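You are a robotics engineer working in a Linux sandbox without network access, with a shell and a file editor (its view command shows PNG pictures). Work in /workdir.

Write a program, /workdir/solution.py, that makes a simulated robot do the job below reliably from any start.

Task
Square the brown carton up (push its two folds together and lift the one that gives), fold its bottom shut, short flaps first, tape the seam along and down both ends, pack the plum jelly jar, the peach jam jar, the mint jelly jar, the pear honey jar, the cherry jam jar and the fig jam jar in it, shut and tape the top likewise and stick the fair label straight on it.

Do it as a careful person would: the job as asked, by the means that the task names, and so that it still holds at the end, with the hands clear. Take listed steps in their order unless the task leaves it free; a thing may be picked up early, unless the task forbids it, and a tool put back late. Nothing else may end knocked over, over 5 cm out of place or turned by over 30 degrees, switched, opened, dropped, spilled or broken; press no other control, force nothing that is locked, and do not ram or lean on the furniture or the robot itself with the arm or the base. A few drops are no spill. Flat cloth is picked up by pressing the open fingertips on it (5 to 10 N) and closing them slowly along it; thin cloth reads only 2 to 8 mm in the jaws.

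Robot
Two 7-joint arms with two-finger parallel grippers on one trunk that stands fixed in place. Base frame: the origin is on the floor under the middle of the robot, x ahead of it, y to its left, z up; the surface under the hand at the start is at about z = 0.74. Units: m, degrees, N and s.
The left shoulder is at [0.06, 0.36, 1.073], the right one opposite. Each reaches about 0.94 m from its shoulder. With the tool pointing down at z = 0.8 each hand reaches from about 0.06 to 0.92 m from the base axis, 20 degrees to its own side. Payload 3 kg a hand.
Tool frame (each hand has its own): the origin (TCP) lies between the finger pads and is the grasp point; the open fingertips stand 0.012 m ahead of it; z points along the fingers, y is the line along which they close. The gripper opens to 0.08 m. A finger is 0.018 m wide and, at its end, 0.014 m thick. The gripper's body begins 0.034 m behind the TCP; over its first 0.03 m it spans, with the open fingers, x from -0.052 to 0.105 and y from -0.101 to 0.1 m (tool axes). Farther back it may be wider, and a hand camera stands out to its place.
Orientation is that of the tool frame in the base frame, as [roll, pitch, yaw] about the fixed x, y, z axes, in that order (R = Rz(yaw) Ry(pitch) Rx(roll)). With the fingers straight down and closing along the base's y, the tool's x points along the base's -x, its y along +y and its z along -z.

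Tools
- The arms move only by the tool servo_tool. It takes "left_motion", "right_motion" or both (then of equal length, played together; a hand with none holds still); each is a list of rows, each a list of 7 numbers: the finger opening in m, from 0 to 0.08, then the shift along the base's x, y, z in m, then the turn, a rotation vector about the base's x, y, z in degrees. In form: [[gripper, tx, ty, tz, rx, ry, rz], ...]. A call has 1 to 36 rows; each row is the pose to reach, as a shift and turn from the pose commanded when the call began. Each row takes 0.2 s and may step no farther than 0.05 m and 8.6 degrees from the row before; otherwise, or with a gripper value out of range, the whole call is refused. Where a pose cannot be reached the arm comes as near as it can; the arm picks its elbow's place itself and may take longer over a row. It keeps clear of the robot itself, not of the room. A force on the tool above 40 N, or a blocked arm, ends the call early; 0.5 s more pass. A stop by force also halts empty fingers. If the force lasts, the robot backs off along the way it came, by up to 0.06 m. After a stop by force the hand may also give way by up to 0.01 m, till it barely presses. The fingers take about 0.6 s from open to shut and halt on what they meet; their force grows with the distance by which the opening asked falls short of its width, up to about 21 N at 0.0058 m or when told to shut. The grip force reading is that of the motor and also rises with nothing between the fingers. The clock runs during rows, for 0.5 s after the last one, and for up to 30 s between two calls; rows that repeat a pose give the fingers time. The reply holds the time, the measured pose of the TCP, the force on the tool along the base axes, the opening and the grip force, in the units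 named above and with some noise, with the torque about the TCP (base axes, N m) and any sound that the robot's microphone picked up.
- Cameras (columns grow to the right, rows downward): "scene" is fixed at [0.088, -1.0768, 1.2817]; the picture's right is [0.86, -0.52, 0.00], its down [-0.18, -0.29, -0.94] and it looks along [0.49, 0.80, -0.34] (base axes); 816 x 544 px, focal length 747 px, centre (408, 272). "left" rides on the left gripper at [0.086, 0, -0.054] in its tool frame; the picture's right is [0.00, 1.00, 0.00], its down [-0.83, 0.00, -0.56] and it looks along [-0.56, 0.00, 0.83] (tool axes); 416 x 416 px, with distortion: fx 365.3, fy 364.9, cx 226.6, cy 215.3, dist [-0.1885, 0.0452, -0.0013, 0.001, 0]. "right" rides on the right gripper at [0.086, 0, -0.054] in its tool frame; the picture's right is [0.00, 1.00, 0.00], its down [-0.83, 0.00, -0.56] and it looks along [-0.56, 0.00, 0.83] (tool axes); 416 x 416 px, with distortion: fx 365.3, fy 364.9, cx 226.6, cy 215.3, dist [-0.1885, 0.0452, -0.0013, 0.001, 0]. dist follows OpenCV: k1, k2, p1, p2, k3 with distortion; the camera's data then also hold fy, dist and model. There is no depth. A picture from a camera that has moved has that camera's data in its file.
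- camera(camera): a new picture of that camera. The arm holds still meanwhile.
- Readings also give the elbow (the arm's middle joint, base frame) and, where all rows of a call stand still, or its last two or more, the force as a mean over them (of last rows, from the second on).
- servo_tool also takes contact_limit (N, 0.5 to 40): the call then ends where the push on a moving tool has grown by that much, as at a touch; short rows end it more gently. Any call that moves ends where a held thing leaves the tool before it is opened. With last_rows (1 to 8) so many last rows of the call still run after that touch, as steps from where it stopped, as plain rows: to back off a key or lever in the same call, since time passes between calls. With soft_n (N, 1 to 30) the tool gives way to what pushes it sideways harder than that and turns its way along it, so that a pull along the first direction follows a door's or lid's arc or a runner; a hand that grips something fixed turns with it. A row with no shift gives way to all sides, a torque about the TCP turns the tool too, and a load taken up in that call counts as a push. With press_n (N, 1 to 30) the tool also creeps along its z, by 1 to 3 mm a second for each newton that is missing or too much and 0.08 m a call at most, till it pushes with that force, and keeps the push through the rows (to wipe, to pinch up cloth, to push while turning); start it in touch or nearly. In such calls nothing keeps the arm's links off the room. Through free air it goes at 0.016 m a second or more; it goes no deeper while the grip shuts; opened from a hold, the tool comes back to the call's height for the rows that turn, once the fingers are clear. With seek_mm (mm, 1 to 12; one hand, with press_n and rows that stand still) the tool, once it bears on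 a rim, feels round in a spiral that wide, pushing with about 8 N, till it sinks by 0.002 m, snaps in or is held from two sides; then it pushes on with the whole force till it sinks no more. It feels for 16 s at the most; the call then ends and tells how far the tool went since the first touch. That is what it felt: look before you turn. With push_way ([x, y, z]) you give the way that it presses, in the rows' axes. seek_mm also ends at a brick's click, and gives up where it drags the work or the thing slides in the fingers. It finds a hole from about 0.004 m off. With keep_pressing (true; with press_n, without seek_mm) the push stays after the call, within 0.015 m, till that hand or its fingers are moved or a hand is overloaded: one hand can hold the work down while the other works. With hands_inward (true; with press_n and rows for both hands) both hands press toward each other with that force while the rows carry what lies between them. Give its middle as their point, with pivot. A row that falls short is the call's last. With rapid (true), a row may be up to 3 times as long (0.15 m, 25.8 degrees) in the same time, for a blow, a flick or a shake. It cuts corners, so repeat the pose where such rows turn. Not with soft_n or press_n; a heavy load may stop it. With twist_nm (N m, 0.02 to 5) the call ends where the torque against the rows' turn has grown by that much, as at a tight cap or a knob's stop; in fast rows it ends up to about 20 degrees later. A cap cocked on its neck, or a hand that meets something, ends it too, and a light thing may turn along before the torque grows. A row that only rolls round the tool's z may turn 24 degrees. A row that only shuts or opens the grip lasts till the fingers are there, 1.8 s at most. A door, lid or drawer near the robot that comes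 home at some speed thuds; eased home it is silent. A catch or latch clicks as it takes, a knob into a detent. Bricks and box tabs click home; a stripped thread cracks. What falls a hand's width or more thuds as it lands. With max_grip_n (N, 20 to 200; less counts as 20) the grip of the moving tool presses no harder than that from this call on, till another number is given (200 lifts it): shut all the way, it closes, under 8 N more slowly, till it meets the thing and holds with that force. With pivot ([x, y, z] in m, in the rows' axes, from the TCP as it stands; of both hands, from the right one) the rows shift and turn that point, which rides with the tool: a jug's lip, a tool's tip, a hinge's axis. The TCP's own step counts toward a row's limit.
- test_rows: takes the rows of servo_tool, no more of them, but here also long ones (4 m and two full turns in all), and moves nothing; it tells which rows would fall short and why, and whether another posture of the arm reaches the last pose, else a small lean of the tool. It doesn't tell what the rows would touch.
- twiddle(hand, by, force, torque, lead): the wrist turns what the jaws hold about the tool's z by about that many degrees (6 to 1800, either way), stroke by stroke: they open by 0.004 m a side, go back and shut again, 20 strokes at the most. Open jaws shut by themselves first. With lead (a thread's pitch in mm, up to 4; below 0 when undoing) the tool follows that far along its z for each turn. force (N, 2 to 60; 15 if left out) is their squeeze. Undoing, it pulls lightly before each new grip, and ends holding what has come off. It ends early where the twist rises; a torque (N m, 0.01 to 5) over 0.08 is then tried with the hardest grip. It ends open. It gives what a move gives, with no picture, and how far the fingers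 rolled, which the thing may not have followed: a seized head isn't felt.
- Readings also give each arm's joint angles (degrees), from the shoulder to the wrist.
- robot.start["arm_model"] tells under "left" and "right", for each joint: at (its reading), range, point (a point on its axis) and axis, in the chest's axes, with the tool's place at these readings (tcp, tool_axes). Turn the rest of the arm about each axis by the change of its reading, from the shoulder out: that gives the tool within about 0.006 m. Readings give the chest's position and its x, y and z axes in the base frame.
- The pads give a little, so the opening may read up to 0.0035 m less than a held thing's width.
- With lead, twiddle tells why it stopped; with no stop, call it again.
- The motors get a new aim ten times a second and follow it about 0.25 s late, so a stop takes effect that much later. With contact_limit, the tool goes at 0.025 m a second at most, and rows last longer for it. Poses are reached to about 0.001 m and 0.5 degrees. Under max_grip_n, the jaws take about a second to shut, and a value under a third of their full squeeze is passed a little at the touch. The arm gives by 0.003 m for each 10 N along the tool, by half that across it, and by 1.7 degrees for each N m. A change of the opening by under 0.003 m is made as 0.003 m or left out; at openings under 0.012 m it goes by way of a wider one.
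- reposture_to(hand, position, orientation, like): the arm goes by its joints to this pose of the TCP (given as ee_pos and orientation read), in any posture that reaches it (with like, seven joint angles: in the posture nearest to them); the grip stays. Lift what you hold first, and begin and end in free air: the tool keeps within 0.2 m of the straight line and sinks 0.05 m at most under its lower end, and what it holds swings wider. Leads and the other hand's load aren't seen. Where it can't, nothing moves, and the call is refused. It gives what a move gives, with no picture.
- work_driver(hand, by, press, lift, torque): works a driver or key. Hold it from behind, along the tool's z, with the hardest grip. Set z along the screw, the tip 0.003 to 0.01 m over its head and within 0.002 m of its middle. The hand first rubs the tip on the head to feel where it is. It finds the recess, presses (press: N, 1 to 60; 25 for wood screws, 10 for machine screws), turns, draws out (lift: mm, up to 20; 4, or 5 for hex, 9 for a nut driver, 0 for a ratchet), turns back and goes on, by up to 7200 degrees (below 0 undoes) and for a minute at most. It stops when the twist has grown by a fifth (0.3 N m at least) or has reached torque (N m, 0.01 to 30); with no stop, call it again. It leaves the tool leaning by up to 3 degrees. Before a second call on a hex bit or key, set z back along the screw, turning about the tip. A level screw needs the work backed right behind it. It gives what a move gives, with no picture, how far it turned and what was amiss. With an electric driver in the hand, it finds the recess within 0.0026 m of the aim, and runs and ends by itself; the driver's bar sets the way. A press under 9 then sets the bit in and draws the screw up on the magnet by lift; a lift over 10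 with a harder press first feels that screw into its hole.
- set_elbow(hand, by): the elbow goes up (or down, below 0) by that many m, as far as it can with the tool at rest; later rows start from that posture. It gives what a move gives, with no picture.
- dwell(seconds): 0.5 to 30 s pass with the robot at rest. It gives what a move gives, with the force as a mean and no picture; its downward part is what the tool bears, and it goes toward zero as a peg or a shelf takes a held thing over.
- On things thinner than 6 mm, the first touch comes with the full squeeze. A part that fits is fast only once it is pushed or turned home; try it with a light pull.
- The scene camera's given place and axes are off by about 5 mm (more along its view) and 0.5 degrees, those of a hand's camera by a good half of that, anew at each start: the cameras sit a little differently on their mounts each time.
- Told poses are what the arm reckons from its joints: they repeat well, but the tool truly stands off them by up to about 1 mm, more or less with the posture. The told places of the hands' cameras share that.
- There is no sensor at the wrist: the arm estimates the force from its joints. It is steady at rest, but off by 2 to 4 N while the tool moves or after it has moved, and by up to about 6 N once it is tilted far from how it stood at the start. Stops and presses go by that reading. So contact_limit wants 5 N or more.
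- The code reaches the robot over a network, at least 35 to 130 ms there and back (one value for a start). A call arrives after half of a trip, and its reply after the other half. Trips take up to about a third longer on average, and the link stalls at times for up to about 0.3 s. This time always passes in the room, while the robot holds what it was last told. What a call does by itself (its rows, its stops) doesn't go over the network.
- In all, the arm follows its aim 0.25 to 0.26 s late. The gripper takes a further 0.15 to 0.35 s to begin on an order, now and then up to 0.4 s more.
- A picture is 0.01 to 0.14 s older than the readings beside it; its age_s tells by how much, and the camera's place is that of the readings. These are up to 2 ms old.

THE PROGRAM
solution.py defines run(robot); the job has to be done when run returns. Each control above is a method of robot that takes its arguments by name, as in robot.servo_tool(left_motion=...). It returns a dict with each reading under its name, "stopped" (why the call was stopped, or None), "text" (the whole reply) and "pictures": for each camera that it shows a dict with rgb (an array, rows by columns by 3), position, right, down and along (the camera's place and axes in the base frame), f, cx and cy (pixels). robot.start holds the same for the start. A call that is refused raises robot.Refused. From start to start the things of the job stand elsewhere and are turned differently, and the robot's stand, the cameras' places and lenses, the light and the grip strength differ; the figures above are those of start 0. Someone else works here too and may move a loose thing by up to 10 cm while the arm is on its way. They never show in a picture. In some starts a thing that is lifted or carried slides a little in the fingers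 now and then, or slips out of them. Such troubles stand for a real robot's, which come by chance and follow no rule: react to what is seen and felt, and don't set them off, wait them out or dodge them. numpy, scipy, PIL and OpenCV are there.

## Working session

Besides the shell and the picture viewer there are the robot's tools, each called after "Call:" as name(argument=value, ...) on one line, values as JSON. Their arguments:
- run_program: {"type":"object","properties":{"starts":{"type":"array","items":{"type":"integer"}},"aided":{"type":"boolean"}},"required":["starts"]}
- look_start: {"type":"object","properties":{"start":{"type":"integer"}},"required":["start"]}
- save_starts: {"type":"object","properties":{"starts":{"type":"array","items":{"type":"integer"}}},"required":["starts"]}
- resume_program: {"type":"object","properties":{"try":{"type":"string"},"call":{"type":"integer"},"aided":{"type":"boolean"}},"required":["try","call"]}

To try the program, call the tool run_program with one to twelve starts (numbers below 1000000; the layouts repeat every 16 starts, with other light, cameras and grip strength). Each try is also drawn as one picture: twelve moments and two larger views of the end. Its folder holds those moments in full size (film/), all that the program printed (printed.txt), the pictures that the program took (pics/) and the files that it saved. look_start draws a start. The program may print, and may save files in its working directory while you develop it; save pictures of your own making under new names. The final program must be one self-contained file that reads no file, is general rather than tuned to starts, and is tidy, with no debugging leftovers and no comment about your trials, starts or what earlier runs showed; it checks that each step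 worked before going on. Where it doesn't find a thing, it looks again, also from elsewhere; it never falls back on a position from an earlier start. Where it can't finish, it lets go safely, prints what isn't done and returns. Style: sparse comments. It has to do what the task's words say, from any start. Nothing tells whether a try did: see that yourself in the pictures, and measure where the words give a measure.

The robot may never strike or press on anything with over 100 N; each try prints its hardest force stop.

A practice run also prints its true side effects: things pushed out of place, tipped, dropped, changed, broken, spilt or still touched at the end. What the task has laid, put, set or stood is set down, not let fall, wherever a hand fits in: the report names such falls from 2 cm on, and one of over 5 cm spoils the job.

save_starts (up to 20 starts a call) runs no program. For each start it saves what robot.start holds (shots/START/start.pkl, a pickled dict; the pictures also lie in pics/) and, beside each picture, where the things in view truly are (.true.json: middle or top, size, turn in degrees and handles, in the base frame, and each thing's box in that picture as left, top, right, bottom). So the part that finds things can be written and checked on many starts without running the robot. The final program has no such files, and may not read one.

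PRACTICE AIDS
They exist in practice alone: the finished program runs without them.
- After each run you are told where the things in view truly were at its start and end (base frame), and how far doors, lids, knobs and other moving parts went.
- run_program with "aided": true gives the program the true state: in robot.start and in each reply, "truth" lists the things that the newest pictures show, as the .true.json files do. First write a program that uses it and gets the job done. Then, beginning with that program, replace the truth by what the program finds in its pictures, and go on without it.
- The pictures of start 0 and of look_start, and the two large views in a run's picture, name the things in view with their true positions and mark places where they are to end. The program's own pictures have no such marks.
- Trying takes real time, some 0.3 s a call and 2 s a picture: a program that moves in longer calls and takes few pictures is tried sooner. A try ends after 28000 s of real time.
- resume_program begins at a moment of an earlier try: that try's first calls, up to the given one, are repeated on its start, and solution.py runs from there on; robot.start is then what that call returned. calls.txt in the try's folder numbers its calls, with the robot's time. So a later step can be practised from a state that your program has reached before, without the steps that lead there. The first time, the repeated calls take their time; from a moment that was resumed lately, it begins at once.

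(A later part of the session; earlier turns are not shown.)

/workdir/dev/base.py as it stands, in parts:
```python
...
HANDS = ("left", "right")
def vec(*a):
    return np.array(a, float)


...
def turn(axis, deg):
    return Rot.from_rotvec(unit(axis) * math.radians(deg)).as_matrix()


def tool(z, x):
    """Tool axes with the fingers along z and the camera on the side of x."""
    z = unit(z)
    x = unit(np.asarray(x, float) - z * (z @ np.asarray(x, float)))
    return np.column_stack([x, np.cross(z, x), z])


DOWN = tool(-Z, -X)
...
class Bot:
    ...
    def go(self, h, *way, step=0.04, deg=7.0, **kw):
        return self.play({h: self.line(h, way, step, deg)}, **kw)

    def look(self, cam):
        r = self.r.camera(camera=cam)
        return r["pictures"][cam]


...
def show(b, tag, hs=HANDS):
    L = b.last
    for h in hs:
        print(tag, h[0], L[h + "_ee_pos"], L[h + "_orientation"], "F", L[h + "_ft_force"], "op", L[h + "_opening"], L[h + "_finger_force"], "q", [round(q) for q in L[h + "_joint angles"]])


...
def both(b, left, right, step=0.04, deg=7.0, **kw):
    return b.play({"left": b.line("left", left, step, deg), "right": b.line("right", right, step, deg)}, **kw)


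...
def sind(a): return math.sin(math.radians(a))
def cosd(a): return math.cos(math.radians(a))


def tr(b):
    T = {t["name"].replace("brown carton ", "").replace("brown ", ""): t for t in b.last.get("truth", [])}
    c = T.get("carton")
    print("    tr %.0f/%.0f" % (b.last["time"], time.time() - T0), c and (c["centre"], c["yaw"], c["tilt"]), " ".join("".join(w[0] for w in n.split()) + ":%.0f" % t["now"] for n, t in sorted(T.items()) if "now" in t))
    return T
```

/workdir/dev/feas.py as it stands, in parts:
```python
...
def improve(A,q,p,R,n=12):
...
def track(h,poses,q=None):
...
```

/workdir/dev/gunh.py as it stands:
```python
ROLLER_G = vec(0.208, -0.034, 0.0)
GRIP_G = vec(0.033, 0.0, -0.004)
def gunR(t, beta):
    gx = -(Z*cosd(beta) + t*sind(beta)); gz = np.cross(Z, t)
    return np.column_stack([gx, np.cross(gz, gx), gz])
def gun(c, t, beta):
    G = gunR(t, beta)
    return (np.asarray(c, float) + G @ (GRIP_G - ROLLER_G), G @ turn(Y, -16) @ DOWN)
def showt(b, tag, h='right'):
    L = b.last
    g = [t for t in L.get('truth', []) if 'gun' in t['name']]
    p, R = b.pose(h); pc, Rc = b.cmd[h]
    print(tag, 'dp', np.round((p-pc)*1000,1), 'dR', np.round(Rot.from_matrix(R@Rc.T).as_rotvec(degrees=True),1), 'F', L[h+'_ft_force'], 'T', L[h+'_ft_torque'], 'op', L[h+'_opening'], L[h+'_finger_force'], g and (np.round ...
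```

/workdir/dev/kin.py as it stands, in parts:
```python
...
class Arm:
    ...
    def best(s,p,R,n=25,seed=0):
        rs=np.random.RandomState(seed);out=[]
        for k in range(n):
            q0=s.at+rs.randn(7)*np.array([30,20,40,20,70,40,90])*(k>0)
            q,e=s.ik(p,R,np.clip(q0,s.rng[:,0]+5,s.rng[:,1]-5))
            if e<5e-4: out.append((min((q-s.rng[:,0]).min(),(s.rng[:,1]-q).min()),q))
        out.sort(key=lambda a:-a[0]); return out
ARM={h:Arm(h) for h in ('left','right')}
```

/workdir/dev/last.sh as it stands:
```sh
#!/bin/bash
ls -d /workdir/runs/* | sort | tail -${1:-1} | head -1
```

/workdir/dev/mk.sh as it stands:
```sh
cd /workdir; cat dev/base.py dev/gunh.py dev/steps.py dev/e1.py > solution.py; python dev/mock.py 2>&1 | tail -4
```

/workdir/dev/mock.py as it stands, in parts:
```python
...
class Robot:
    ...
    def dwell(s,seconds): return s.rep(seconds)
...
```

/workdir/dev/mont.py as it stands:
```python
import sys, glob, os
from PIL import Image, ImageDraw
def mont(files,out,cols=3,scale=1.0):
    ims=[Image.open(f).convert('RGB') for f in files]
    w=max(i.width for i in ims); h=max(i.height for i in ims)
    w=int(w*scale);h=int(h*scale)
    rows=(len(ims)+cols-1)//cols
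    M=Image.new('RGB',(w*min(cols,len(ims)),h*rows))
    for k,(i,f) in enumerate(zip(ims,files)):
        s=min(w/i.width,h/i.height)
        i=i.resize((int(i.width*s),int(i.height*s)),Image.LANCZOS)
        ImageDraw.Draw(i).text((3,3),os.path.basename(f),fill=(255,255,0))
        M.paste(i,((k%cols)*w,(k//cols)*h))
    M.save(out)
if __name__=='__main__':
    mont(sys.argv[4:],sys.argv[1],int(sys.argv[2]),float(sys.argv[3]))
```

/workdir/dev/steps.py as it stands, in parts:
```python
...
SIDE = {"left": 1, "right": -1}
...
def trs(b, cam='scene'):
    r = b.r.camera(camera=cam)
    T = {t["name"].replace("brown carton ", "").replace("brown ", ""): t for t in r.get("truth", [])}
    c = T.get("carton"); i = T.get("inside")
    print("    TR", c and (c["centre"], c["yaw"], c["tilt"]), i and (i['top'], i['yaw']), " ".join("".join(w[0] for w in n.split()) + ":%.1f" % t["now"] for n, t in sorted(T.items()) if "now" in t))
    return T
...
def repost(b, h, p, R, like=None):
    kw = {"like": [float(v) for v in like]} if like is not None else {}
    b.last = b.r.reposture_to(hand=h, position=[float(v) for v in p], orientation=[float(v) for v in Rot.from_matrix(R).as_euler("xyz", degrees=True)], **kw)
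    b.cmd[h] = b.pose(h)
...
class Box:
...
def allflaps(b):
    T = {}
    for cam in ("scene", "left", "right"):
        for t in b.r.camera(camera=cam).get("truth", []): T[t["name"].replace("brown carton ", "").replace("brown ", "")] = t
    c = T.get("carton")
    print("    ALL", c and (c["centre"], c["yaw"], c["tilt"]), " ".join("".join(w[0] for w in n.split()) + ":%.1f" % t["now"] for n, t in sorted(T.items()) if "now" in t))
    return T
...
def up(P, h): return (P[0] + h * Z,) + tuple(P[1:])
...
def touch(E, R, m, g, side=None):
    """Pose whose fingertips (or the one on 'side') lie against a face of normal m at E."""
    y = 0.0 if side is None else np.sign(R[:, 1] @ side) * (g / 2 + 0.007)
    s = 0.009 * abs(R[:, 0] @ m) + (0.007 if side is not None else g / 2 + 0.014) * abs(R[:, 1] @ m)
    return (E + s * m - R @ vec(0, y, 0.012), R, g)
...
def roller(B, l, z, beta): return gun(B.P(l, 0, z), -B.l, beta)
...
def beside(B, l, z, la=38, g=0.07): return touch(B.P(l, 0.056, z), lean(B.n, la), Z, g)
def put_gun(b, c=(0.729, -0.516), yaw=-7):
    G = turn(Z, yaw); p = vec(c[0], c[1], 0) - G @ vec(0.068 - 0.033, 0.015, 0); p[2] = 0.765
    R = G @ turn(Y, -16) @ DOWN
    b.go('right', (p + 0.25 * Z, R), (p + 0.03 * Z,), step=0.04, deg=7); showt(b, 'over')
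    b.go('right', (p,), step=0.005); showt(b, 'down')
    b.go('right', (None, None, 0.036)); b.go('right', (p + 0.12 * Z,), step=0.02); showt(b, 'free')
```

Call:
resume_program(try="029_start0", call=159, aided=true)

```text
start 0: the program ran to its end; ended at 348 s after 29 calls; force stops 0; side effects: none; picture: runs/039_start0/film.png
truly, at the start (base frame, m): brown carton middle [0.719, 0.002, 0.742], turned -93.0 degrees; plum jelly jar middle [0.672, 0.185, 0.772], turned -42.0 degrees; brown carton inside top [0.679, 0.004, 0.816], turned -93.0 degrees; peach jam jar middle [0.768, 0.168, 0.772], turned -33.0 degrees; mint jelly jar middle [0.875, 0.124, 0.772], turned -79.0 degrees; pear honey jar middle [0.666, -0.368, 0.772], turned -82.0 degrees; cherry jam jar middle [0.765, -0.307, 0.772], turned -82.0 degrees; fig jam jar middle [0.758, -0.384, 0.772], turned -98.0 degrees; fair label middle [0.89, 0.277, 0.815], turned -66.0 degrees; brown carton right bottom flap middle [0.632, -0.171, 0.744], turned to -0.0 degrees (shut 90.0, open 0.0); brown carton back bottom flap middle [0.63, -0.139, 0.751], turned to 0.0 degrees (shut 90.0, open 0.0); brown carton left bottom flap middle [0.642, 0.039, 0.748], turned to 0.0 degrees (shut 90.0, open 0.0); brown carton right wall middle [0.711, -0.175, 0.744], turned to 2.0 degrees (shut 90.0, open 0.0); brown carton left wall middle [0.72, 0.035, 0.748], turned to 2.0 degrees (shut 90.0, open 0.0); brown carton back wall middle [0.712, -0.142, 0.751], turned to 178.0 degrees (shut 90.0, open 0.0); label feeder middle [0.92, 0.29, 0.777], turned -66.0 degrees
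truly, at the end (base frame, m): brown carton middle [0.65, -0.149, 0.859], turned -13.0 degrees; plum jelly jar middle [0.76, 0.519, 0.772], turned -42.0 degrees; brown carton inside top [0.667, -0.077, 0.899], turned -13.0 degrees; peach jam jar middle [0.681, 0.52, 0.772], turned -33.0 degrees; mint jelly jar middle [0.601, 0.52, 0.772], turned -79.0 degrees; pear honey jar middle [0.746, -0.72, 0.772], turned -82.0 degrees; cherry jam jar middle [0.596, -0.72, 0.772], turned -83.0 degrees; fig jam jar middle [0.67, -0.72, 0.772], turned -158.0 degrees; fair label middle [0.89, 0.277, 0.815], turned -66.0 degrees; brown carton right bottom flap middle [0.736, -0.093, 0.899], turned to 92.3 degrees (shut 90.0, open 0.0); brown carton right wall middle [0.772, -0.102, 0.859], turned to 89.2 degrees (shut 90.0, open 0.0); brown carton front bottom flap middle [0.658, -0.114, 0.904], turned to 90.5 degrees (shut 90.0, open 0.0); brown carton back bottom flap middle [0.677, -0.041, 0.904], turned to 90.4 degrees (shut 90.0, open 0.0); brown carton right top flap middle [0.772, -0.102, 0.78], turned to -0.2 degrees (shut 90.0, open 0.0); brown carton back wall middle [0.686, -0.005, 0.859], turned to 90.8 degrees (shut 90.0, open 0.0); brown carton left bottom flap middle [0.6, -0.062, 0.899], turned to 93.3 degrees (shut 90.0, open 0.0)
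truly, parts that move: brown carton right bottom flap turns from 90 (shut) to 0 (open) degrees: -0 at the start, -0 to 92.3 on the way, 92.3 at the end; brown carton back bottom flap turns from 90 (shut) to 0 (open) degrees: 0 at the start, 0 to 90.5 on the way, 90.4 at the end; brown carton left bottom flap turns from 90 (shut) to 0 (open) degrees: 0 at the start, 0 to 93.3 on the way, 93.3 at the end; brown carton right wall turns from 90 (shut) to 0 (open) degrees: 2 at the start, 2 to 89.2 on the way, 89.2 at the end; brown carton left wall turns from 90 (shut) to 0 (open) degrees: 2 at the start, 2 to 89.2 on the way, 89.2 at the end; brown carton back wall turns from 90 (shut) to 0 (open) degrees: 178 at the start, 90.8 to 178 on the way, 90.8 at the end; brown carton front bottom flap turns from 90 (shut) to 0 (open) degrees: 87.7 at the start, 87.7 to 90.5 on the way, 90.5 at the end; brown carton left top flap turns from 90 (shut) to 0 (open) degrees: 0.9 at the start, 0.9 to 0.9 on the way, 0.9 at the end
```

```bash
cd /workdir; D=$(sh dev/last.sh); cat $D/log.txt;  python dev/mont.py v/a.png 2 1.4 $(ls $D/pics/*left.png | tail -1) $(ls $D/pics/*right.png | tail -1)
```

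```text
near dp [-0.2  0.1  1.5] dR [ 0.1 -0.2  0. ] F [0.8, -3.3, -4.2] T [0.15, -0.11, 0.05] op 0.0221 20.7 (array([-0.0359,  0.0175,  0.0049]), -17.0, 90)
   TEXT heard: rip
in dp [ 1.9 -1.2  2.4] dR [-0.2 -1.6 -0.4] F [6.4, -4.8, -2.6] T [-0.03, -0.7, 0.03] op 0.0225 20.9 (array([-0.0354,  0.0179,  0.0053]), -17.0, 90)
   TEXT heard: rip, rip
up dp [ 1.2 -0.6  1. ] dR [-0.2 -1.3 -0. ] F [4.6, -3.8, -6.1] T [0.18, -0.66, -0.08] op 0.0227 20.7 (array([-0.0359,  0.0187,  0.0047]), -17.0, 90)
    tr 282/22 ([0.64, -0.15, 0.86], -16.0, 90) bbf:88 bw:91 fbf:88 lbf:93 lw:89 rbf:92
over dp [-0.3  0.1  1.1] dR [ 0.1 -0.4  0.2] F [-0.1, -1.5, -3.2] T [-0.01, 0.04, 0.0] op 0.0221 20.9 (array([-0.037 ,  0.0171,  0.0049]), -20.0, 90)
   TEXT heard: rip
press dp [-0.2  0.1  5.9] dR [ 0.1 -0.5  0.1] F [1.4, -3.6, 7.0] T [-0.01, 0.15, 0.13] op 0.0221 21.2 (array([-0.0369,  0.017 ,  0.0048]), -19.0, 90)
    tr 287/36 ([0.641, -0.15, 0.859], -16.0, 90) bbf:90 bw:91 fbf:90 lbf:93 lw:89 rbf:92
   TEXT heard: rip
top dp [ 0.5 -0.3  6.1] dR [ 0.3 -0.5 -0. ] F [3.3, -3.9, 6.5] T [0.16, 0.08, 0.12] op 0.0221 21.1 (array([-0.0369,  0.0175,  0.0053]), -24.0, 90)
    tr 288/41 ([0.641, -0.15, 0.859], -16.0, 90) bbf:90 bw:91 fbf:90 lbf:93 lw:89 rbf:92
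hold l [0.6791, -0.0174, 0.9213] [179.9, 38.2, 73.6] F [-3.3, 3.5, 11.9] op 0.0697 0.2 q [-22, 62, 62, 89, -18, 48, -76]
   TEXT heard: rip, rip, rip, rip, rip
top dp [-0.3 -0.   4.6] dR [ 0.  -1.2 -0.1] F [2.6, -2.7, 3.4] T [0.03, -0.2, 0.38] op 0.0221 21.2 (array([-0.0373,  0.0172,  0.005 ]), -17.0, 90)
corner dp [-1.2  0.3  2.6] dR [-0.1 -1.3  0. ] F [-0.6, -1.9, 3.5] T [-0.28, -0.37, 0.2] op 0.0221 20.8 (array([-0.0368,  0.0168,  0.0049]), -17.0, 90)
q r [0.3946, 0.0033, 0.9827] [93.3, -12.3, 147.5] F [-0.6, -1.9, 3.5] op 0.0221 20.8 q [11, -5, 32, 160, 163, 64, -68]
in dp [-3.3  1.8  3. ] dR [-0.1 -1.5  0.3] F [-11.0, 0.0, 6.4] T [-0.32, -0.62, 0.07] op 0.0225 20.8 (array([-0.0355,  0.0188,  0.0047]), -17.0, 90)
down dp [-0.4  0.4  2.9] dR [-0.3 -2.2  0.1] F [-0.7, -3.6, 5.0] T [-0.36, -1.04, 0.22] op 0.0277 21.0 (array([-0.0284,  0.0261,  0.0024]), -20.0, 87)
q r [0.4021, 0.0015, 0.9382] [93.0, -11.4, 147.6] F [-0.7, -3.6, 5.0] op 0.0277 21.0 q [9, 6, 30, 158, 160, 70, -76]
    tr 313/115 ([0.65, -0.15, 0.859], -13.0, 90) bbf:90 bw:91 fbf:90 lbf:93 lw:89 rbf:92
tilt60 dp [ 0.1 -0.2  2.8] dR [-0.6 -1.7  0.2] F [-0.6, -2.0, 2.1] T [0.05, -1.01, 0.12] op 0.0292 20.8 (array([-0.0282,  0.0276,  0.0016]), -21.0, 85)
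tilt50 dp [0.3 0.1 3.8] dR [-0.6 -2.3  0.1] F [-0.7, -1.7, 3.8] T [-0.22, -1.41, 0.02] op 0.0298 20.9 (array([-0.0271,  0.0289,  0.0017]), -22.0, 84)
tilt44 dp [-0.5  0.5  5. ] dR [-1.  -3.2  0.3] F [-1.9, -1.9, 8.0] T [-0.39, -1.59, -0.03] op 0.0302 21.0 (array([-0.0275,  0.0296,  0.0019]), -21.0, 84)
tilt38 dp [ 0.1 -0.   6.7] dR [-0.9 -3.5  0. ] F [-2.5, -1.5, 10.8] T [-0.54, -1.78, -0.14] op 0.0311 21.4 (array([-0.0279,  0.0302,  0.0024]), -21.0, 84)
off dp [ 0.8 -1.1  5.2] dR [-1.  -3.3 -0.1] F [3.0, -4.0, 8.6] T [-0.49, -1.65, 0.12] op 0.0317 21.0 (array([-0.0275,  0.0306,  0.002 ]), -20.0, 84)
   TEXT heard: snap
away dp [-0.5  0.5  1.1] dR [0.1 0.1 0. ] F [-0.1, -1.6, -3.3] T [0.13, 0.04, 0.0] op 0.0221 21.1 (array([-0.0437,  0.0174,  0.0057]), -20.0, 89)
over dp [-0.   0.3  1. ] dR [-0.1  0.2  0.3] F [-0.6, -0.4, -3.9] T [0.07, 0.18, -0.01] op 0.0221 21.1 (array([-0.0426,  0.0174,  0.0068]), -7.0, 0)
down dp [-0.3  0.2  0.9] dR [0.  0.1 0.3] F [-0.4, -0.5, -4.5] T [0.03, 0.17, -0.14] op 0.0221 20.6 (array([-0.0429,  0.0176,  0.0069]), -7.0, 0)
free dp [-0.5  0.7  0.3] dR [0.1 0.2 0.3] F [-0.2, 0.0, -1.5] T [0.21, -0.17, -0.07] op 0.0359 0.1 (array([-0.0101,  0.0169,  0.1238]), -7.0, 0)
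far r [0.8094, -0.1393, 0.9816] [-179.9, -0.2, -19.7] F [-0.9, -1.1, -1.0] op 0.08 0.1 q [7, 53, 18, 52, -15, 77, -139]
```

View /workdir/v/a.png

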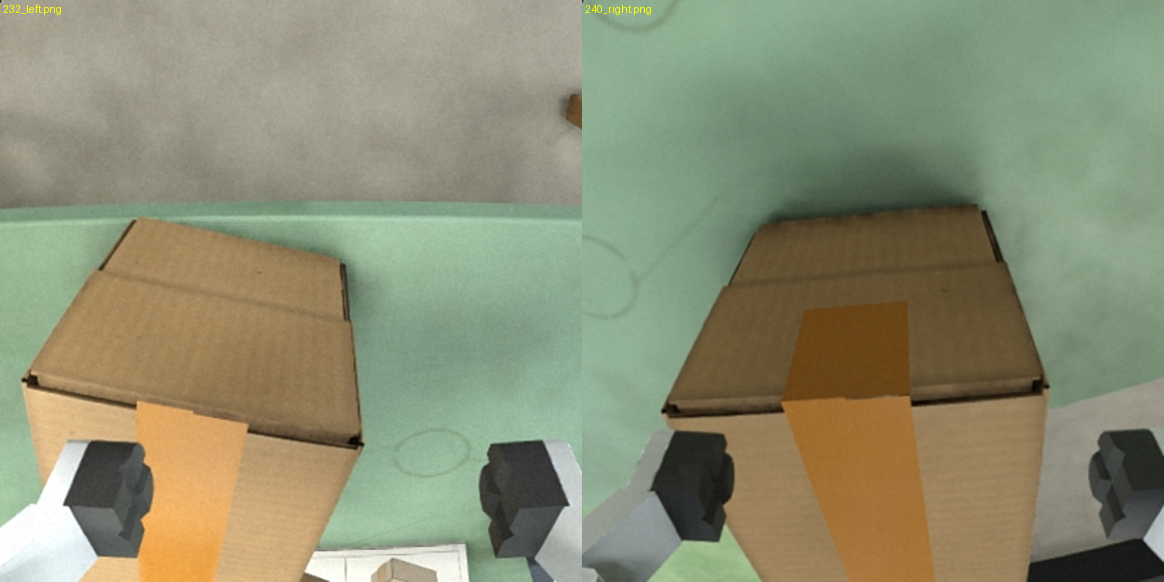

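```bash
cd /workdir
sed -n 160,175p runs/039_start0/calls.txt | tr '\n' ';'
cat > dev/e1.py <<'EOF'
def run(robot):
    b = Bot(robot); b.grip['right']=0
    B = Box((0.662,-0.0785), -16.2, 0.905); TOP=0.0018; END=0.1088; r=0.012
    b.cmd['left']=beside(B,0.0,TOP-0.007)[:2]
    b.go('right',roller(B,-0.106,TOP+r+0.005,22),roller(B,-END-r-0.008,TOP+r+0.002,45),roller(B,-END-r-0.008,-0.008,76),step=0.008,deg=5); showt(b,'clear'); show(b,'q',['right'])
    b.go('right',roller(B,-END-r+0.004,-0.008,76),step=0.004); showt(b,'in')
    b.go('right',roller(B,-END-r+0.007,-0.045,76),step=0.004); showt(b,'down'); show(b,'q',['right']); tr(b)
    for be in (60,50,44,38):
        b.go('right',roller(B,-END-r+0.001,-0.045,be),deg=3); showt(b,'tilt%d'%be)
        if 'snap' in b.last['text']: break
    b.go('right',roller(B,-END-r-0.03,-0.045,be),step=0.01); showt(b,'off')
    b.go('right',roller(B,-END-r-0.03,0.05,30),(vec(0.5,-0.40,1.1),),step=0.03); showt(b,'away')
    b.go('left',up(beside(B,0.0,TOP),0.05),up(beside(B,0.0,TOP),0.15))
    b.go('left',(vec(0.49,0.0,1.0),DOWN)); b.look('left')
    b.go('left',(vec(0.55,0.25,1.1),DOWN))
    put_gun(b)
    b.go('right',(vec(0.6,-0.35,1.05),DOWN,0.08)); allflaps(b)
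    b.last=robot.dwell(seconds=0.5)
EOF
sh dev/mk.sh
```

```text
160 278.7 s servo_tool;161 280.1 s servo_tool;162 282.4 s servo_tool;163 285.6 s servo_tool;164 286.8 s servo_tool;165 288.5 s servo_tool;166 292.3 s servo_tool;167 293.5 s servo_tool;168 299.9 s servo_tool;169 307.8 s servo_tool;170 309.2 s servo_tool;171 310.2 s servo_tool;172 312.8 s servo_tool;173 314.6 s servo_tool;174 316.1 s servo_tool;175 317.3 s servo_tool;mock ok: calls 19 time 48
```

Call:
resume_program(try="039_start0", call=168, aided=true)

```text
start 0: the program ran to its end; ended at 344 s after 22 calls; force stops 0; side effects: none; picture: runs/040_start0/film.png
truly, at the start (base frame, m): brown carton middle [0.719, 0.002, 0.742], turned -93.0 degrees; plum jelly jar middle [0.672, 0.185, 0.772], turned -42.0 degrees; brown carton inside top [0.679, 0.004, 0.816], turned -93.0 degrees; peach jam jar middle [0.768, 0.168, 0.772], turned -33.0 degrees; mint jelly jar middle [0.875, 0.124, 0.772], turned -79.0 degrees; pear honey jar middle [0.666, -0.368, 0.772], turned -82.0 degrees; cherry jam jar middle [0.765, -0.307, 0.772], turned -82.0 degrees; fig jam jar middle [0.758, -0.384, 0.772], turned -98.0 degrees; fair label middle [0.89, 0.277, 0.815], turned -66.0 degrees; brown carton right bottom flap middle [0.632, -0.171, 0.744], turned to -0.0 degrees (shut 90.0, open 0.0); brown carton back bottom flap middle [0.63, -0.139, 0.751], turned to 0.0 degrees (shut 90.0, open 0.0); brown carton left bottom flap middle [0.642, 0.039, 0.748], turned to 0.0 degrees (shut 90.0, open 0.0); brown carton right wall middle [0.711, -0.175, 0.744], turned to 2.0 degrees (shut 90.0, open 0.0); brown carton left wall middle [0.72, 0.035, 0.748], turned to 2.0 degrees (shut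 90.0, open 0.0); brown carton back wall middle [0.712, -0.142, 0.751], turned to 178.0 degrees (shut 90.0, open 0.0); label feeder middle [0.92, 0.29, 0.777], turned -66.0 degrees
truly, at the end (base frame, m): brown carton middle [0.642, -0.149, 0.859], turned -16.0 degrees; plum jelly jar middle [0.76, 0.519, 0.772], turned -42.0 degrees; brown carton inside top [0.662, -0.078, 0.899], turned -16.0 degrees; peach jam jar middle [0.681, 0.52, 0.772], turned -33.0 degrees; mint jelly jar middle [0.601, 0.52, 0.772], turned -79.0 degrees; pear honey jar middle [0.746, -0.72, 0.772], turned -82.0 degrees; cherry jam jar middle [0.596, -0.72, 0.772], turned -83.0 degrees; fig jam jar middle [0.67, -0.72, 0.772], turned -158.0 degrees; fair label middle [0.89, 0.277, 0.815], turned -66.0 degrees; brown carton front bottom flap middle [0.652, -0.114, 0.904], turned to 90.4 degrees (shut 90.0, open 0.0); brown carton right bottom flap middle [0.73, -0.096, 0.899], turned to 92.3 degrees (shut 90.0, open 0.0); brown carton left bottom flap middle [0.595, -0.059, 0.899], turned to 93.3 degrees (shut 90.0, open 0.0); brown carton front top flap middle [0.642, -0.149, 0.776], turned to 1.1 degrees (shut 90.0, open 0.0); brown carton back bottom flap middle [0.674, -0.042, 0.904], turned to 90.4 degrees (shut 90.0, open 0.0); brown carton right wall middle [0.766, -0.107, 0.859], turned to 89.2 degrees (shut 90.0, open 0.0); brown carton left wall middle [0.56, -0.049, 0.859], turned to 89.2 degrees (shut 90.0, open 0.0)
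truly, parts that move: brown carton right bottom flap turns from 90 (shut) to 0 (open) degrees: -0 at the start, -0 to 92.3 on the way, 92.3 at the end; brown carton back bottom flap turns from 90 (shut) to 0 (open) degrees: 0 at the start, 0 to 90.5 on the way, 90.4 at the end; brown carton left bottom flap turns from 90 (shut) to 0 (open) degrees: 0 at the start, 0 to 93.3 on the way, 93.3 at the end; brown carton right wall turns from 90 (shut) to 0 (open) degrees: 2 at the start, 2 to 89.2 on the way, 89.2 at the end; brown carton left wall turns from 90 (shut) to 0 (open) degrees: 2 at the start, 2 to 89.2 on the way, 89.2 at the end; brown carton back wall turns from 90 (shut) to 0 (open) degrees: 178 at the start, 90.8 to 178 on the way, 90.8 at the end; brown carton front bottom flap turns from 90 (shut) to 0 (open) degrees: 87.7 at the start, 87.7 to 90.5 on the way, 90.4 at the end; brown carton left top flap turns from 90 (shut) to 0 (open) degrees: 0.9 at the start, 0.9 to 0.9 on the way, 0.9 at the end
```

```bash
cd /workdir; D=$(sh dev/last.sh); cat $D/log.txt; tail -1 $D/calls.txt; python dev/mont.py v/a.png 2 1.2 $(ls $D/pics/*left.png | tail -2 | head -1)
```

```text
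clear dp [-0.5  0.2 -3.7] dR [ 0.1  1.5 -0. ] F [1.2, -2.3, -2.1] T [-0.09, 0.18, 0.16] op 0.0221 20.7 (array([-0.0368,  0.0168,  0.0058]), -17.0, 90)
q r [0.3838, 0.0066, 0.9686] [94.7, -14.7, 147.1] F [1.2, -2.3, -2.1] op 0.0221 20.7 q [38, -3, 6, 160, 164, 63, -69]
   TEXT heard: rip
in dp [-2.1  1.6 -3.4] dR [0.2 1.4 0.2] F [-6.9, -2.1, -3.8] T [0.1, 0.31, -0.04] op 0.0223 21.3 (array([-0.037 ,  0.0165,  0.0057]), -17.0, 90)
   TEXT heard: rip
down dp [-2.5  1.2 -3.8] dR [0.3 1.4 0.3] F [-5.3, -0.6, -1.5] T [0.09, 0.42, 0.16] op 0.0229 20.8 (array([-0.0374,  0.015 ,  0.0048]), -17.0, 90)
q r [0.3962, 0.0034, 0.9315] [94.5, -14.8, 147.5] F [-5.3, -0.6, -1.5] op 0.0229 20.8 q [36, 6, 5, 158, 161, 70, -70]
    tr 310/103 ([0.642, -0.15, 0.859], -16.0, 90) bbf:90 bw:91 fbf:90 lbf:93 lw:89 rbf:92
tilt60 dp [ 0.3  0.2 -3.2] dR [ 0.   0.6 -0.1] F [0.2, -2.3, -4.2] T [0.04, 0.08, 0.13] op 0.0229 21.1 (array([-0.0374,  0.0154,  0.005 ]), -17.0, 90)
tilt50 dp [ 0.1  0.1 -3.5] dR [-0.2  0.8  0. ] F [-1.3, -1.7, -5.1] T [0.22, -0.07, -0.2] op 0.0229 21.6 (array([-0.0379,  0.0154,  0.0051]), -17.0, 90)
tilt44 dp [-0.   0.3 -3.7] dR [0.1 0.6 0.1] F [-0.4, -1.8, -4.3] T [0.33, 0.06, 0.02] op 0.0227 21.3 (array([-0.0376,  0.0154,  0.0055]), -17.0, 90)
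tilt38 dp [-0.4  0.4 -3.3] dR [0.1 0.5 0.1] F [0.5, -2.5, -3.7] T [0.16, -0.01, 0.06] op 0.0227 21.3 (array([-0.0375,  0.0152,  0.0053]), -17.0, 90)
off dp [-0.2  0.8 -2.9] dR [0.1 0.9 0. ] F [1.6, -2.7, -3.5] T [0.21, 0.06, 0.2] op 0.0227 21.0 (array([-0.038 ,  0.0157,  0.0056]), -17.0, 90)
   TEXT heard: snap
away dp [-0.7  0.4 -3.5] dR [0.1 0.7 0.2] F [0.7, -1.7, -4.3] T [0.23, -0.09, 0.18] op 0.0221 20.9 (array([-0.0374,  0.017 ,  0.0062]), -17.0, 90)
over dp [-0.4  0.2 -2.8] dR [-0.4 -0.2 -1. ] F [0.0, -0.9, -5.4] T [0.11, 0.25, -0.07] op 0.0221 20.8 (array([-0.0369,  0.0167,  0.0057]), -9.0, 1)
down dp [-0.2  0.4 -0.5] dR [-0.  -0.2 -1. ] F [0.4, -1.8, 2.0] T [0.29, 0.15, 0.0] op 0.0221 20.7 (array([-0.0367,  0.0165,  0.006 ]), -8.0, 1)
free dp [-0.4  0.3 -4. ] dR [-0.  -0.3 -1.1] F [0.1, -0.5, -1.2] T [0.15, -0.08, -0.1] op 0.0359 0.0 (array([-0.0041,  0.0167,  0.1179]), -8.0, 0)
    ALL ([0.642, -0.149, 0.859], -16.0, 90) bbf:90.4 fbf:90.4 ftf:1.1 lbf:93.3 lw:89.2 rbf:92.3 rw:89.2
190 343.8 s dwell
```

View /workdir/v/a.png

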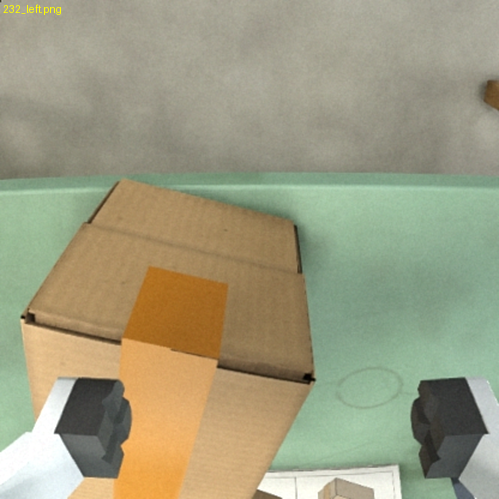

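```bash
cd /workdir
cat >> dev/steps.py <<'EOF'
def flip_pose(B, h, th, c, half, sgn=1, g=0.08, l0=25, l1=18):
    """th: 0..180 about n; c: point between the fingertips of both hands."""
    s = SIDE[h]; o = s * B.n
    lam = (l0 if th < 90 else l1) * cosd(th)
    R = turn(B.n, sgn * th) @ tool(-o * cosd(lam) - Z * sind(lam), -Z)
    return touch(c + o * half, R, o, g)
EOF
cat > /tmp/f1.py <<'EOF'
exec(open('/workdir/dev/feas.py').read()); exec(open('/workdir/dev/steps.py').read())
from multiprocessing import Pool
pr=__builtins__.print
def job(a):
    h,x,y,yaw,sgn=a
    B=Box((x,y),yaw,0.838); A=ARM[h]
    P=[flip_pose(B,h,0,vec(x,y,0.84),0.11,sgn)]+[flip_pose(B,h,th,vec(x,y,z),0.076,sgn) for th,z in ((0,0.84),(0,0.92),(45,0.92),(90,0.92),(135,0.92),(180,0.9),(180,0.813))]
    out=[];seen=[]
    for m,q in A.best(*P[0][:2],n=14):
        q=improve(A,q,*P[0][:2],30)
        if any(np.abs(q-s).max()<25 for s in seen): continue
        seen.append(q); w,qs=track(h,P,q); out.append((w,qs[0],qs[-1]))
    out.sort(key=lambda o:-o[0][0])
    return a,out[:2]
jobs=[(h,x,y,yaw,s) for h in HANDS for yaw in (-8,) for x in (0.69,) for y in (-0.1,) for s in (1,-1)]
with Pool(2) as p:
    for a,o in p.map(job,jobs):
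        for k in o: pr(a,*k)
EOF
time python /tmp/f1.py
```

```text
('left', 0.69, -0.1, -8, 1) (40, 2, 7) [  14.   52.    2.   84.   75.   66. -131.] [14. 59.  5. 79. 81. 68. 45.]
('left', 0.69, -0.1, -8, 1) (40, 2, 7) [  12.   52.    4.   84.   74.   66. -131.] [14. 59.  5. 79. 81. 69. 45.]
('left', 0.69, -0.1, -8, -1) (-99, 2, 7) [  14.   52.    2.   84.   75.   66. -131.] [ -36.   99.   71.   99.  -78.   14. -209.]
('left', 0.69, -0.1, -8, -1) (-99, 2, 7) [  12.   52.    4.   84.   74.   66. -131.] [ -36.   99.   71.   99.  -78.   14. -209.]
('right', 0.69, -0.1, -8, 1) (54, 2, 7) [  -7.   38.    7.  109.   78.   63. -143.] [ -5.  45.   7. 105.  84.  67.  32.]
('right', 0.69, -0.1, -8, -1) (-284, 2, 7) [  -7.   38.    7.  109.   78.   63. -143.] [  72.   99.  -85.  115.  164.  116. -209.]
real	0m2.314s
user	0m2.858s
sys	0m0.175s
```

```bash
cd /workdir; cat >> dev/steps.py <<'EOF'
def flip2(b, B, goal):
    def run(f, **kw): return both(b, f('left'), f('right'), **kw)
    c = vec(B.c[0], B.c[1], 0.84); W = 0.0763
    for h, q in (('left', [14, 52, 2, 84, 75, 66, -131]), ('right', [-7, 38, 7, 109, 78, 63, -143])):
        b.go(h, (None, None, 0.08))
        repost(b, h, *flip_pose(B, h, 0, c + 0.14 * Z, W + 0.07)[:2], like=q)
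    show(b, 'ready')
    run(lambda h: [flip_pose(B, h, 0, c + 0.01 * Z, W + 0.06), flip_pose(B, h, 0, c, W + 0.008)], step=0.03); show(b, 'near')
    S = W - 0.004
    run(lambda h: [flip_pose(B, h, 0, c, S)], step=0.003); show(b, 'squeeze'); tr(b)
    run(lambda h: [flip_pose(B, h, 0, c + 0.07 * Z, S)], step=0.015); show(b, 'lift'); tr(b)
    for a in (0, 60, 120):
        run(lambda h: [flip_pose(B, h, k, c + 0.07 * Z, S) for k in np.linspace(a, a + 60, 11)[1:]]); show(b, 'roll%d' % (a + 60)); trs(b)
    e = vec(goal.c[0], goal.c[1], 0.807)
    run(lambda h: [flip_pose(goal, h, 180, e + 0.015 * Z, S)], step=0.015); show(b, 'low'); trs(b)
    run(lambda h: [flip_pose(goal, h, 180, e - 0.001 * Z, S)], step=0.004); show(b, 'down')
    run(lambda h: [flip_pose(goal, h, 180, e, W + 0.05)], step=0.01)
    run(lambda h: [flip_pose(goal, h, 180, e + 0.15 * Z, W + 0.08)]); allflaps(b)
EOF
cat > dev/e1.py <<'EOF'
def run(robot):
    b = Bot(robot)
    flip2(b, Box((0.662,-0.078), -16.0, 0.905), Box((0.69,-0.09), -10.0, 0.838))
    b.last=robot.dwell(seconds=0.5)
EOF
sh dev/mk.sh
```

```text
mock ok: calls 15 time 30
```

Call:
resume_program(try="040_start0", call=190, aided=true)

```text
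start 0: the program ran to its end; ended at 376 s after 22 calls; force stops 0; side effects: none; picture: runs/041_start0/film.png
truly, at the start (base frame, m): brown carton middle [0.719, 0.002, 0.742], turned -93.0 degrees; plum jelly jar middle [0.672, 0.185, 0.772], turned -42.0 degrees; brown carton inside top [0.679, 0.004, 0.816], turned -93.0 degrees; peach jam jar middle [0.768, 0.168, 0.772], turned -33.0 degrees; mint jelly jar middle [0.875, 0.124, 0.772], turned -79.0 degrees; pear honey jar middle [0.666, -0.368, 0.772], turned -82.0 degrees; cherry jam jar middle [0.765, -0.307, 0.772], turned -82.0 degrees; fig jam jar middle [0.758, -0.384, 0.772], turned -98.0 degrees; fair label middle [0.89, 0.277, 0.815], turned -66.0 degrees; brown carton right bottom flap middle [0.632, -0.171, 0.744], turned to -0.0 degrees (shut 90.0, open 0.0); brown carton back bottom flap middle [0.63, -0.139, 0.751], turned to 0.0 degrees (shut 90.0, open 0.0); brown carton left bottom flap middle [0.642, 0.039, 0.748], turned to 0.0 degrees (shut 90.0, open 0.0); brown carton right wall middle [0.711, -0.175, 0.744], turned to 2.0 degrees (shut 90.0, open 0.0); brown carton left wall middle [0.72, 0.035, 0.748], turned to 2.0 degrees (shut 90.0, open 0.0); brown carton back wall middle [0.712, -0.142, 0.751], turned to 178.0 degrees (shut 90.0, open 0.0); label feeder middle [0.92, 0.29, 0.777], turned -66.0 degrees
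truly, at the end (base frame, m): brown carton middle [0.62, -0.154, 0.848], turned 80.0 degrees; plum jelly jar middle [0.76, 0.519, 0.772], turned -42.0 degrees; peach jam jar middle [0.681, 0.52, 0.772], turned -33.0 degrees; mint jelly jar middle [0.601, 0.52, 0.772], turned -79.0 degrees; pear honey jar middle [0.746, -0.72, 0.772], turned -82.0 degrees; cherry jam jar middle [0.596, -0.72, 0.772], turned -83.0 degrees; fig jam jar middle [0.67, -0.72, 0.772], turned -158.0 degrees; fair label middle [0.89, 0.277, 0.815], turned -66.0 degrees; brown carton back wall middle [0.646, -0.008, 0.849], turned to 90.8 degrees (shut 90.0, open 0.0); brown carton front bottom flap middle [0.671, -0.126, 0.849], turned to 90.4 degrees (shut 90.0, open 0.0); brown carton left bottom flap middle [0.673, -0.089, 0.919], turned to 91.9 degrees (shut 90.0, open 0.0); brown carton back bottom flap middle [0.684, -0.052, 0.848], turned to 90.4 degrees (shut 90.0, open 0.0); brown carton left wall middle [0.633, -0.082, 0.955], turned to 89.2 degrees (shut 90.0, open 0.0); brown carton back top flap middle [0.565, 0.007, 0.849], turned to 0.2 degrees (shut 90.0, open 0.0); brown carton front top flap middle [0.539, -0.139, 0.848], turned to 0.2 degrees (shut 90.0, open 0.0); brown carton left top flap middle [0.555, -0.068, 0.955], turned to 0.9 degrees (shut 90.0, open 0.0)
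truly, parts that move: brown carton right bottom flap turns from 90 (shut) to 0 (open) degrees: -0 at the start, -0 to -0 on the way, -0 at the end; brown carton back bottom flap turns from 90 (shut) to 0 (open) degrees: 0 at the start, 0 to 90.5 on the way, 90.4 at the end; brown carton left bottom flap turns from 90 (shut) to 0 (open) degrees: 0 at the start, 0 to 93.3 on the way, 91.9 at the end; brown carton right wall turns from 90 (shut) to 0 (open) degrees: 2 at the start, 2 to 89.2 on the way, 89.2 at the end; brown carton left wall turns from 90 (shut) to 0 (open) degrees: 2 at the start, 2 to 89.2 on the way, 89.2 at the end; brown carton back wall turns from 90 (shut) to 0 (open) degrees: 178 at the start, 90.8 to 178 on the way, 90.8 at the end; brown carton front bottom flap turns from 90 (shut) to 0 (open) degrees: 90.5 at the start, 90.4 to 90.5 on the way, 90.4 at the end; brown carton left top flap turns from 90 (shut) to 0 (open) degrees: 0.9 at the start, 0.9 to 0.9 on the way, 0.9 at the end
```

```bash
cd /workdir; D=$(sh dev/last.sh); cat $D/log.txt; tail -1 $D/calls.txt; python dev/mont.py v/a.png 3 0.55 $(ls $D/pics/*scene.png | tail -5)
```

```text
ready l [0.7066, 0.0768, 0.9849] [-179.5, 65.0, 74.3] F [-1.1, 2.4, -0.3] op 0.0796 0.1 q [3, 40, 8, 84, 61, 79, -122]
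ready r [0.6182, -0.2324, 0.9854] [179.5, 65.1, -106.3] F [-0.3, -2.7, 0.7] op 0.08 0.0 q [-24, 12, 24, 128, 80, 58, -134]
near l [0.6891, 0.0171, 0.8451] [180.0, 65.0, 73.9] F [-0.2, 2.4, -0.9] op 0.0796 0.0 q [7, 54, 12, 82, 63, 68, -130]
near r [0.6345, -0.1734, 0.8449] [-179.6, 64.9, -105.8] F [-0.1, -1.9, 1.2] op 0.08 0.1 q [-19, 35, 27, 120, 88, 46, -149]
squeeze l [0.6881, 0.0091, 0.8455] [179.9, 64.9, 73.8] F [1.7, 8.4, -0.8] op 0.0796 0.0 q [9, 54, 10, 82, 64, 68, -130]
squeeze r [0.6376, -0.165, 0.8452] [-179.4, 64.7, -105.7] F [-1.5, -9.1, 1.1] op 0.08 0.0 q [-18, 35, 27, 119, 88, 45, -149]
    tr 357/129 ([0.642, -0.149, 0.859], -16.0, 90) bbf:90 btf:1 bw:91 fbf:90 ftf:1 lbf:93 lw:89
lift l [0.6874, 0.0084, 0.9151] [180.0, 64.8, 73.6] F [1.1, 7.5, -1.7] op 0.0796 0.2 q [8, 46, 11, 85, 63, 70, -126]
lift r [0.6374, -0.1645, 0.9145] [-179.4, 64.7, -105.4] F [-1.0, -7.9, -0.9] op 0.08 0.0 q [-19, 25, 28, 123, 86, 47, -141]
    tr 359/133 ([0.637, -0.148, 0.867], -16.0, 90) bbf:90 btf:1 bw:91 fbf:90 ftf:1 lbf:93 lw:89
roll60 l [0.6901, 0.0068, 0.9124] [-97.7, 29.2, 149.7] F [1.0, 9.3, 2.4] op 0.079 0.0 q [5, 62, 13, 66, 66, 92, -66]
roll60 r [0.6405, -0.1645, 0.9119] [97.9, 29.5, 178.5] F [0.8, -8.7, 2.2] op 0.0798 0.0 q [-23, 36, 26, 115, 82, 69, -87]
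    TR ([0.632, -0.147, 0.859], -16.0, 90) ([0.652, -0.075, 0.899], -16.0) bbf:90.4 btf:0.3 bw:90.8 fbf:90.4 ftf:0.4 lbf:93.0 lw:89.2 rtf:-0.2
roll120 l [0.6852, 0.008, 0.9098] [-95.7, -29.5, 174.3] F [1.3, 10.6, 0.0] op 0.0796 0.3 q [4, 50, 13, 89, 83, 77, -17]
roll120 r [0.6363, -0.1629, 0.9094] [95.8, -29.6, 153.6] F [-1.3, -9.3, 0.7] op 0.08 0.0 q [-26, 32, 31, 125, 104, 61, -40]
    TR ([0.595, -0.137, 0.869], -16.0, 90) ([0.619, -0.066, 0.909], -16.0) bbf:90.4 btf:0.2 bw:90.8 fbf:90.4 ftf:0.2 lbf:92.9 ltf:0.9 lw:89.2
roll180 l [0.6871, 0.0081, 0.9133] [179.3, -71.8, -106.0] F [1.1, 8.8, -0.3] op 0.0796 0.0 q [11, 48, 5, 83, 72, 78, 51]
roll180 r [0.6374, -0.1642, 0.913] [180.0, -72.1, 74.8] F [-1.7, -8.2, 0.3] op 0.08 0.0 q [-24, 29, 31, 122, 89, 53, 34]
    TR ([0.617, -0.142, 0.848], 78.0, 89) ([0.676, -0.081, 0.849], 78.0) bbf:90.4 btf:0.2 bw:90.8 fbf:90.4 ftf:0.2 lbf:91.9 ltf:0.9 lw:89.2
low l [0.7057, -0.0012, 0.8257] [179.0, -72.0, -99.8] F [0.8, 8.6, 0.2] op 0.0796 0.0 q [12, 59, 6, 77, 76, 71, 47]
low r [0.674, -0.1781, 0.8258] [-179.5, -71.9, 80.0] F [-2.1, -7.3, 1.0] op 0.08 0.0 q [-20, 46, 25, 108, 77, 55, 34]
    TR ([0.619, -0.153, 0.848], 79.0, 89) None bbf:90.4 btf:0.2 bw:90.8 fbf:90.4 ftf:0.2 lbf:91.9 lw:89.2 rtf:1.3
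down l [0.7057, -0.0015, 0.809] [-179.9, -72.1, -100.7] F [0.4, 9.3, 0.6] op 0.0796 0.1 q [11, 61, 6, 76, 76, 70, 46]
down r [0.6744, -0.1783, 0.8092] [-179.8, -72.3, 80.5] F [-0.1, -8.2, 2.0] op 0.08 0.0 q [-20, 48, 25, 106, 77, 55, 32]
    ALL ([0.62, -0.154, 0.848], 80.0, 89) bbf:90.4 btf:0.2 bw:90.8 fbf:90.4 ftf:0.2 lbf:91.9 ltf:0.9 lw:89.2
212 376.1 s dwell
```

View /workdir/v/a.png

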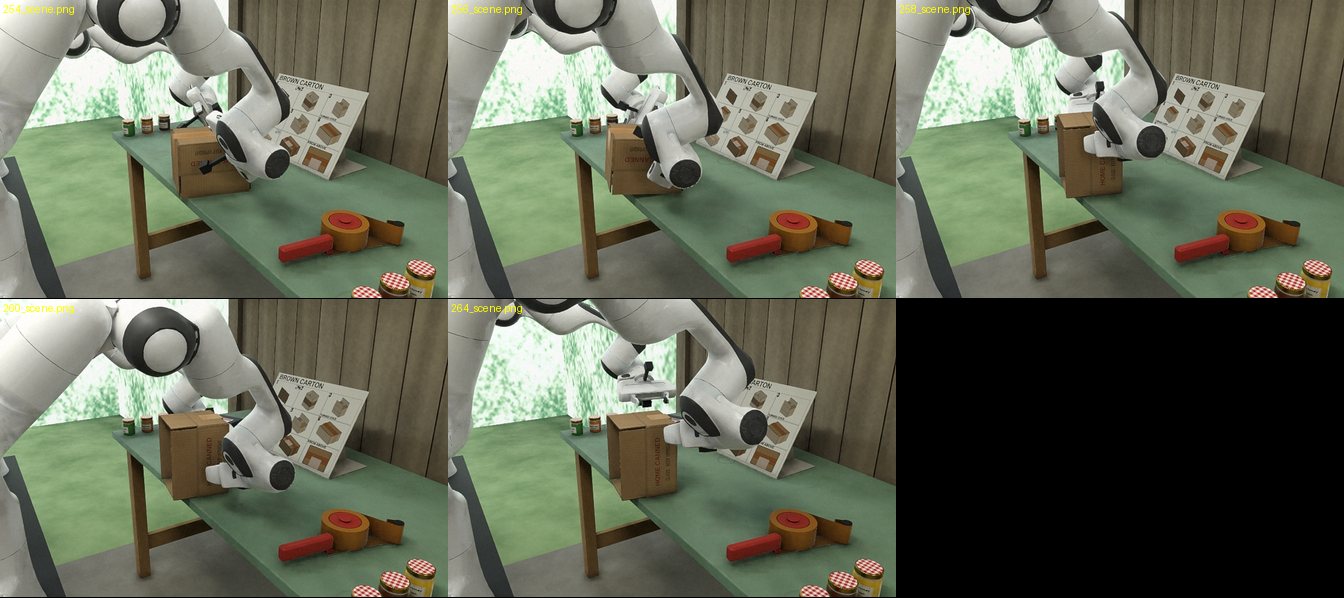

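```bash
cd /workdir; sed -n 191,200p runs/041_start0/calls.txt | tr '\n' ';'
cat > dev/e1.py <<'EOF'
def run(robot):
    b = Bot(robot)
    B=Box((0.662,-0.078), -16.0, 0.905); W=0.0763
    def run(f, **kw): return both(b, f('left'), f('right'), **kw)
    for lam,z,g in ((25,0.84,0.08),(10,0.86,0.08),(0,0.865,0.08),(25,0.84,0.0)):
        c=vec(0.662,-0.078,z)
        run(lambda h:[flip_pose(B,h,0,c,W+0.01,l0=lam,g=g)])
        run(lambda h:[flip_pose(B,h,0,c,W-0.004,l0=lam,g=g)],step=0.003); show(b,'sq%d'%lam); tr(b)
        for dz in (0.01,0.02):
            run(lambda h:[flip_pose(B,h,0,c+dz*Z,W-0.004,l0=lam,g=g)],step=0.005); tr(b)
        show(b,'up'); b.last=robot.dwell(seconds=2); tr(b)
        run(lambda h:[flip_pose(B,h,0,c,W-0.004,l0=lam,g=g)],step=0.005); tr(b)
        run(lambda h:[flip_pose(B,h,0,c,W+0.01,l0=lam,g=g)],step=0.005)
EOF
sh dev/mk.sh
```

```text
191 345.0 s servo_tool;192 348.9 s reposture_to;193 349.7 s servo_tool;194 353.7 s reposture_to;195 355.8 s servo_tool;196 357.4 s servo_tool;197 359.0 s servo_tool;198 361.6 s servo_tool;199 361.8 s camera;200 364.5 s servo_tool;/workdir/solution.py:131: UserWarning: Gimbal lock detected. Setting third angle to zero since it is not possible to uniquely determine all angles.
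  return b.play({"left": b.line("left", left, step, deg), "right": b.line("right", right, step, deg)}, **kw)
mock ok: calls 28 time 43
```

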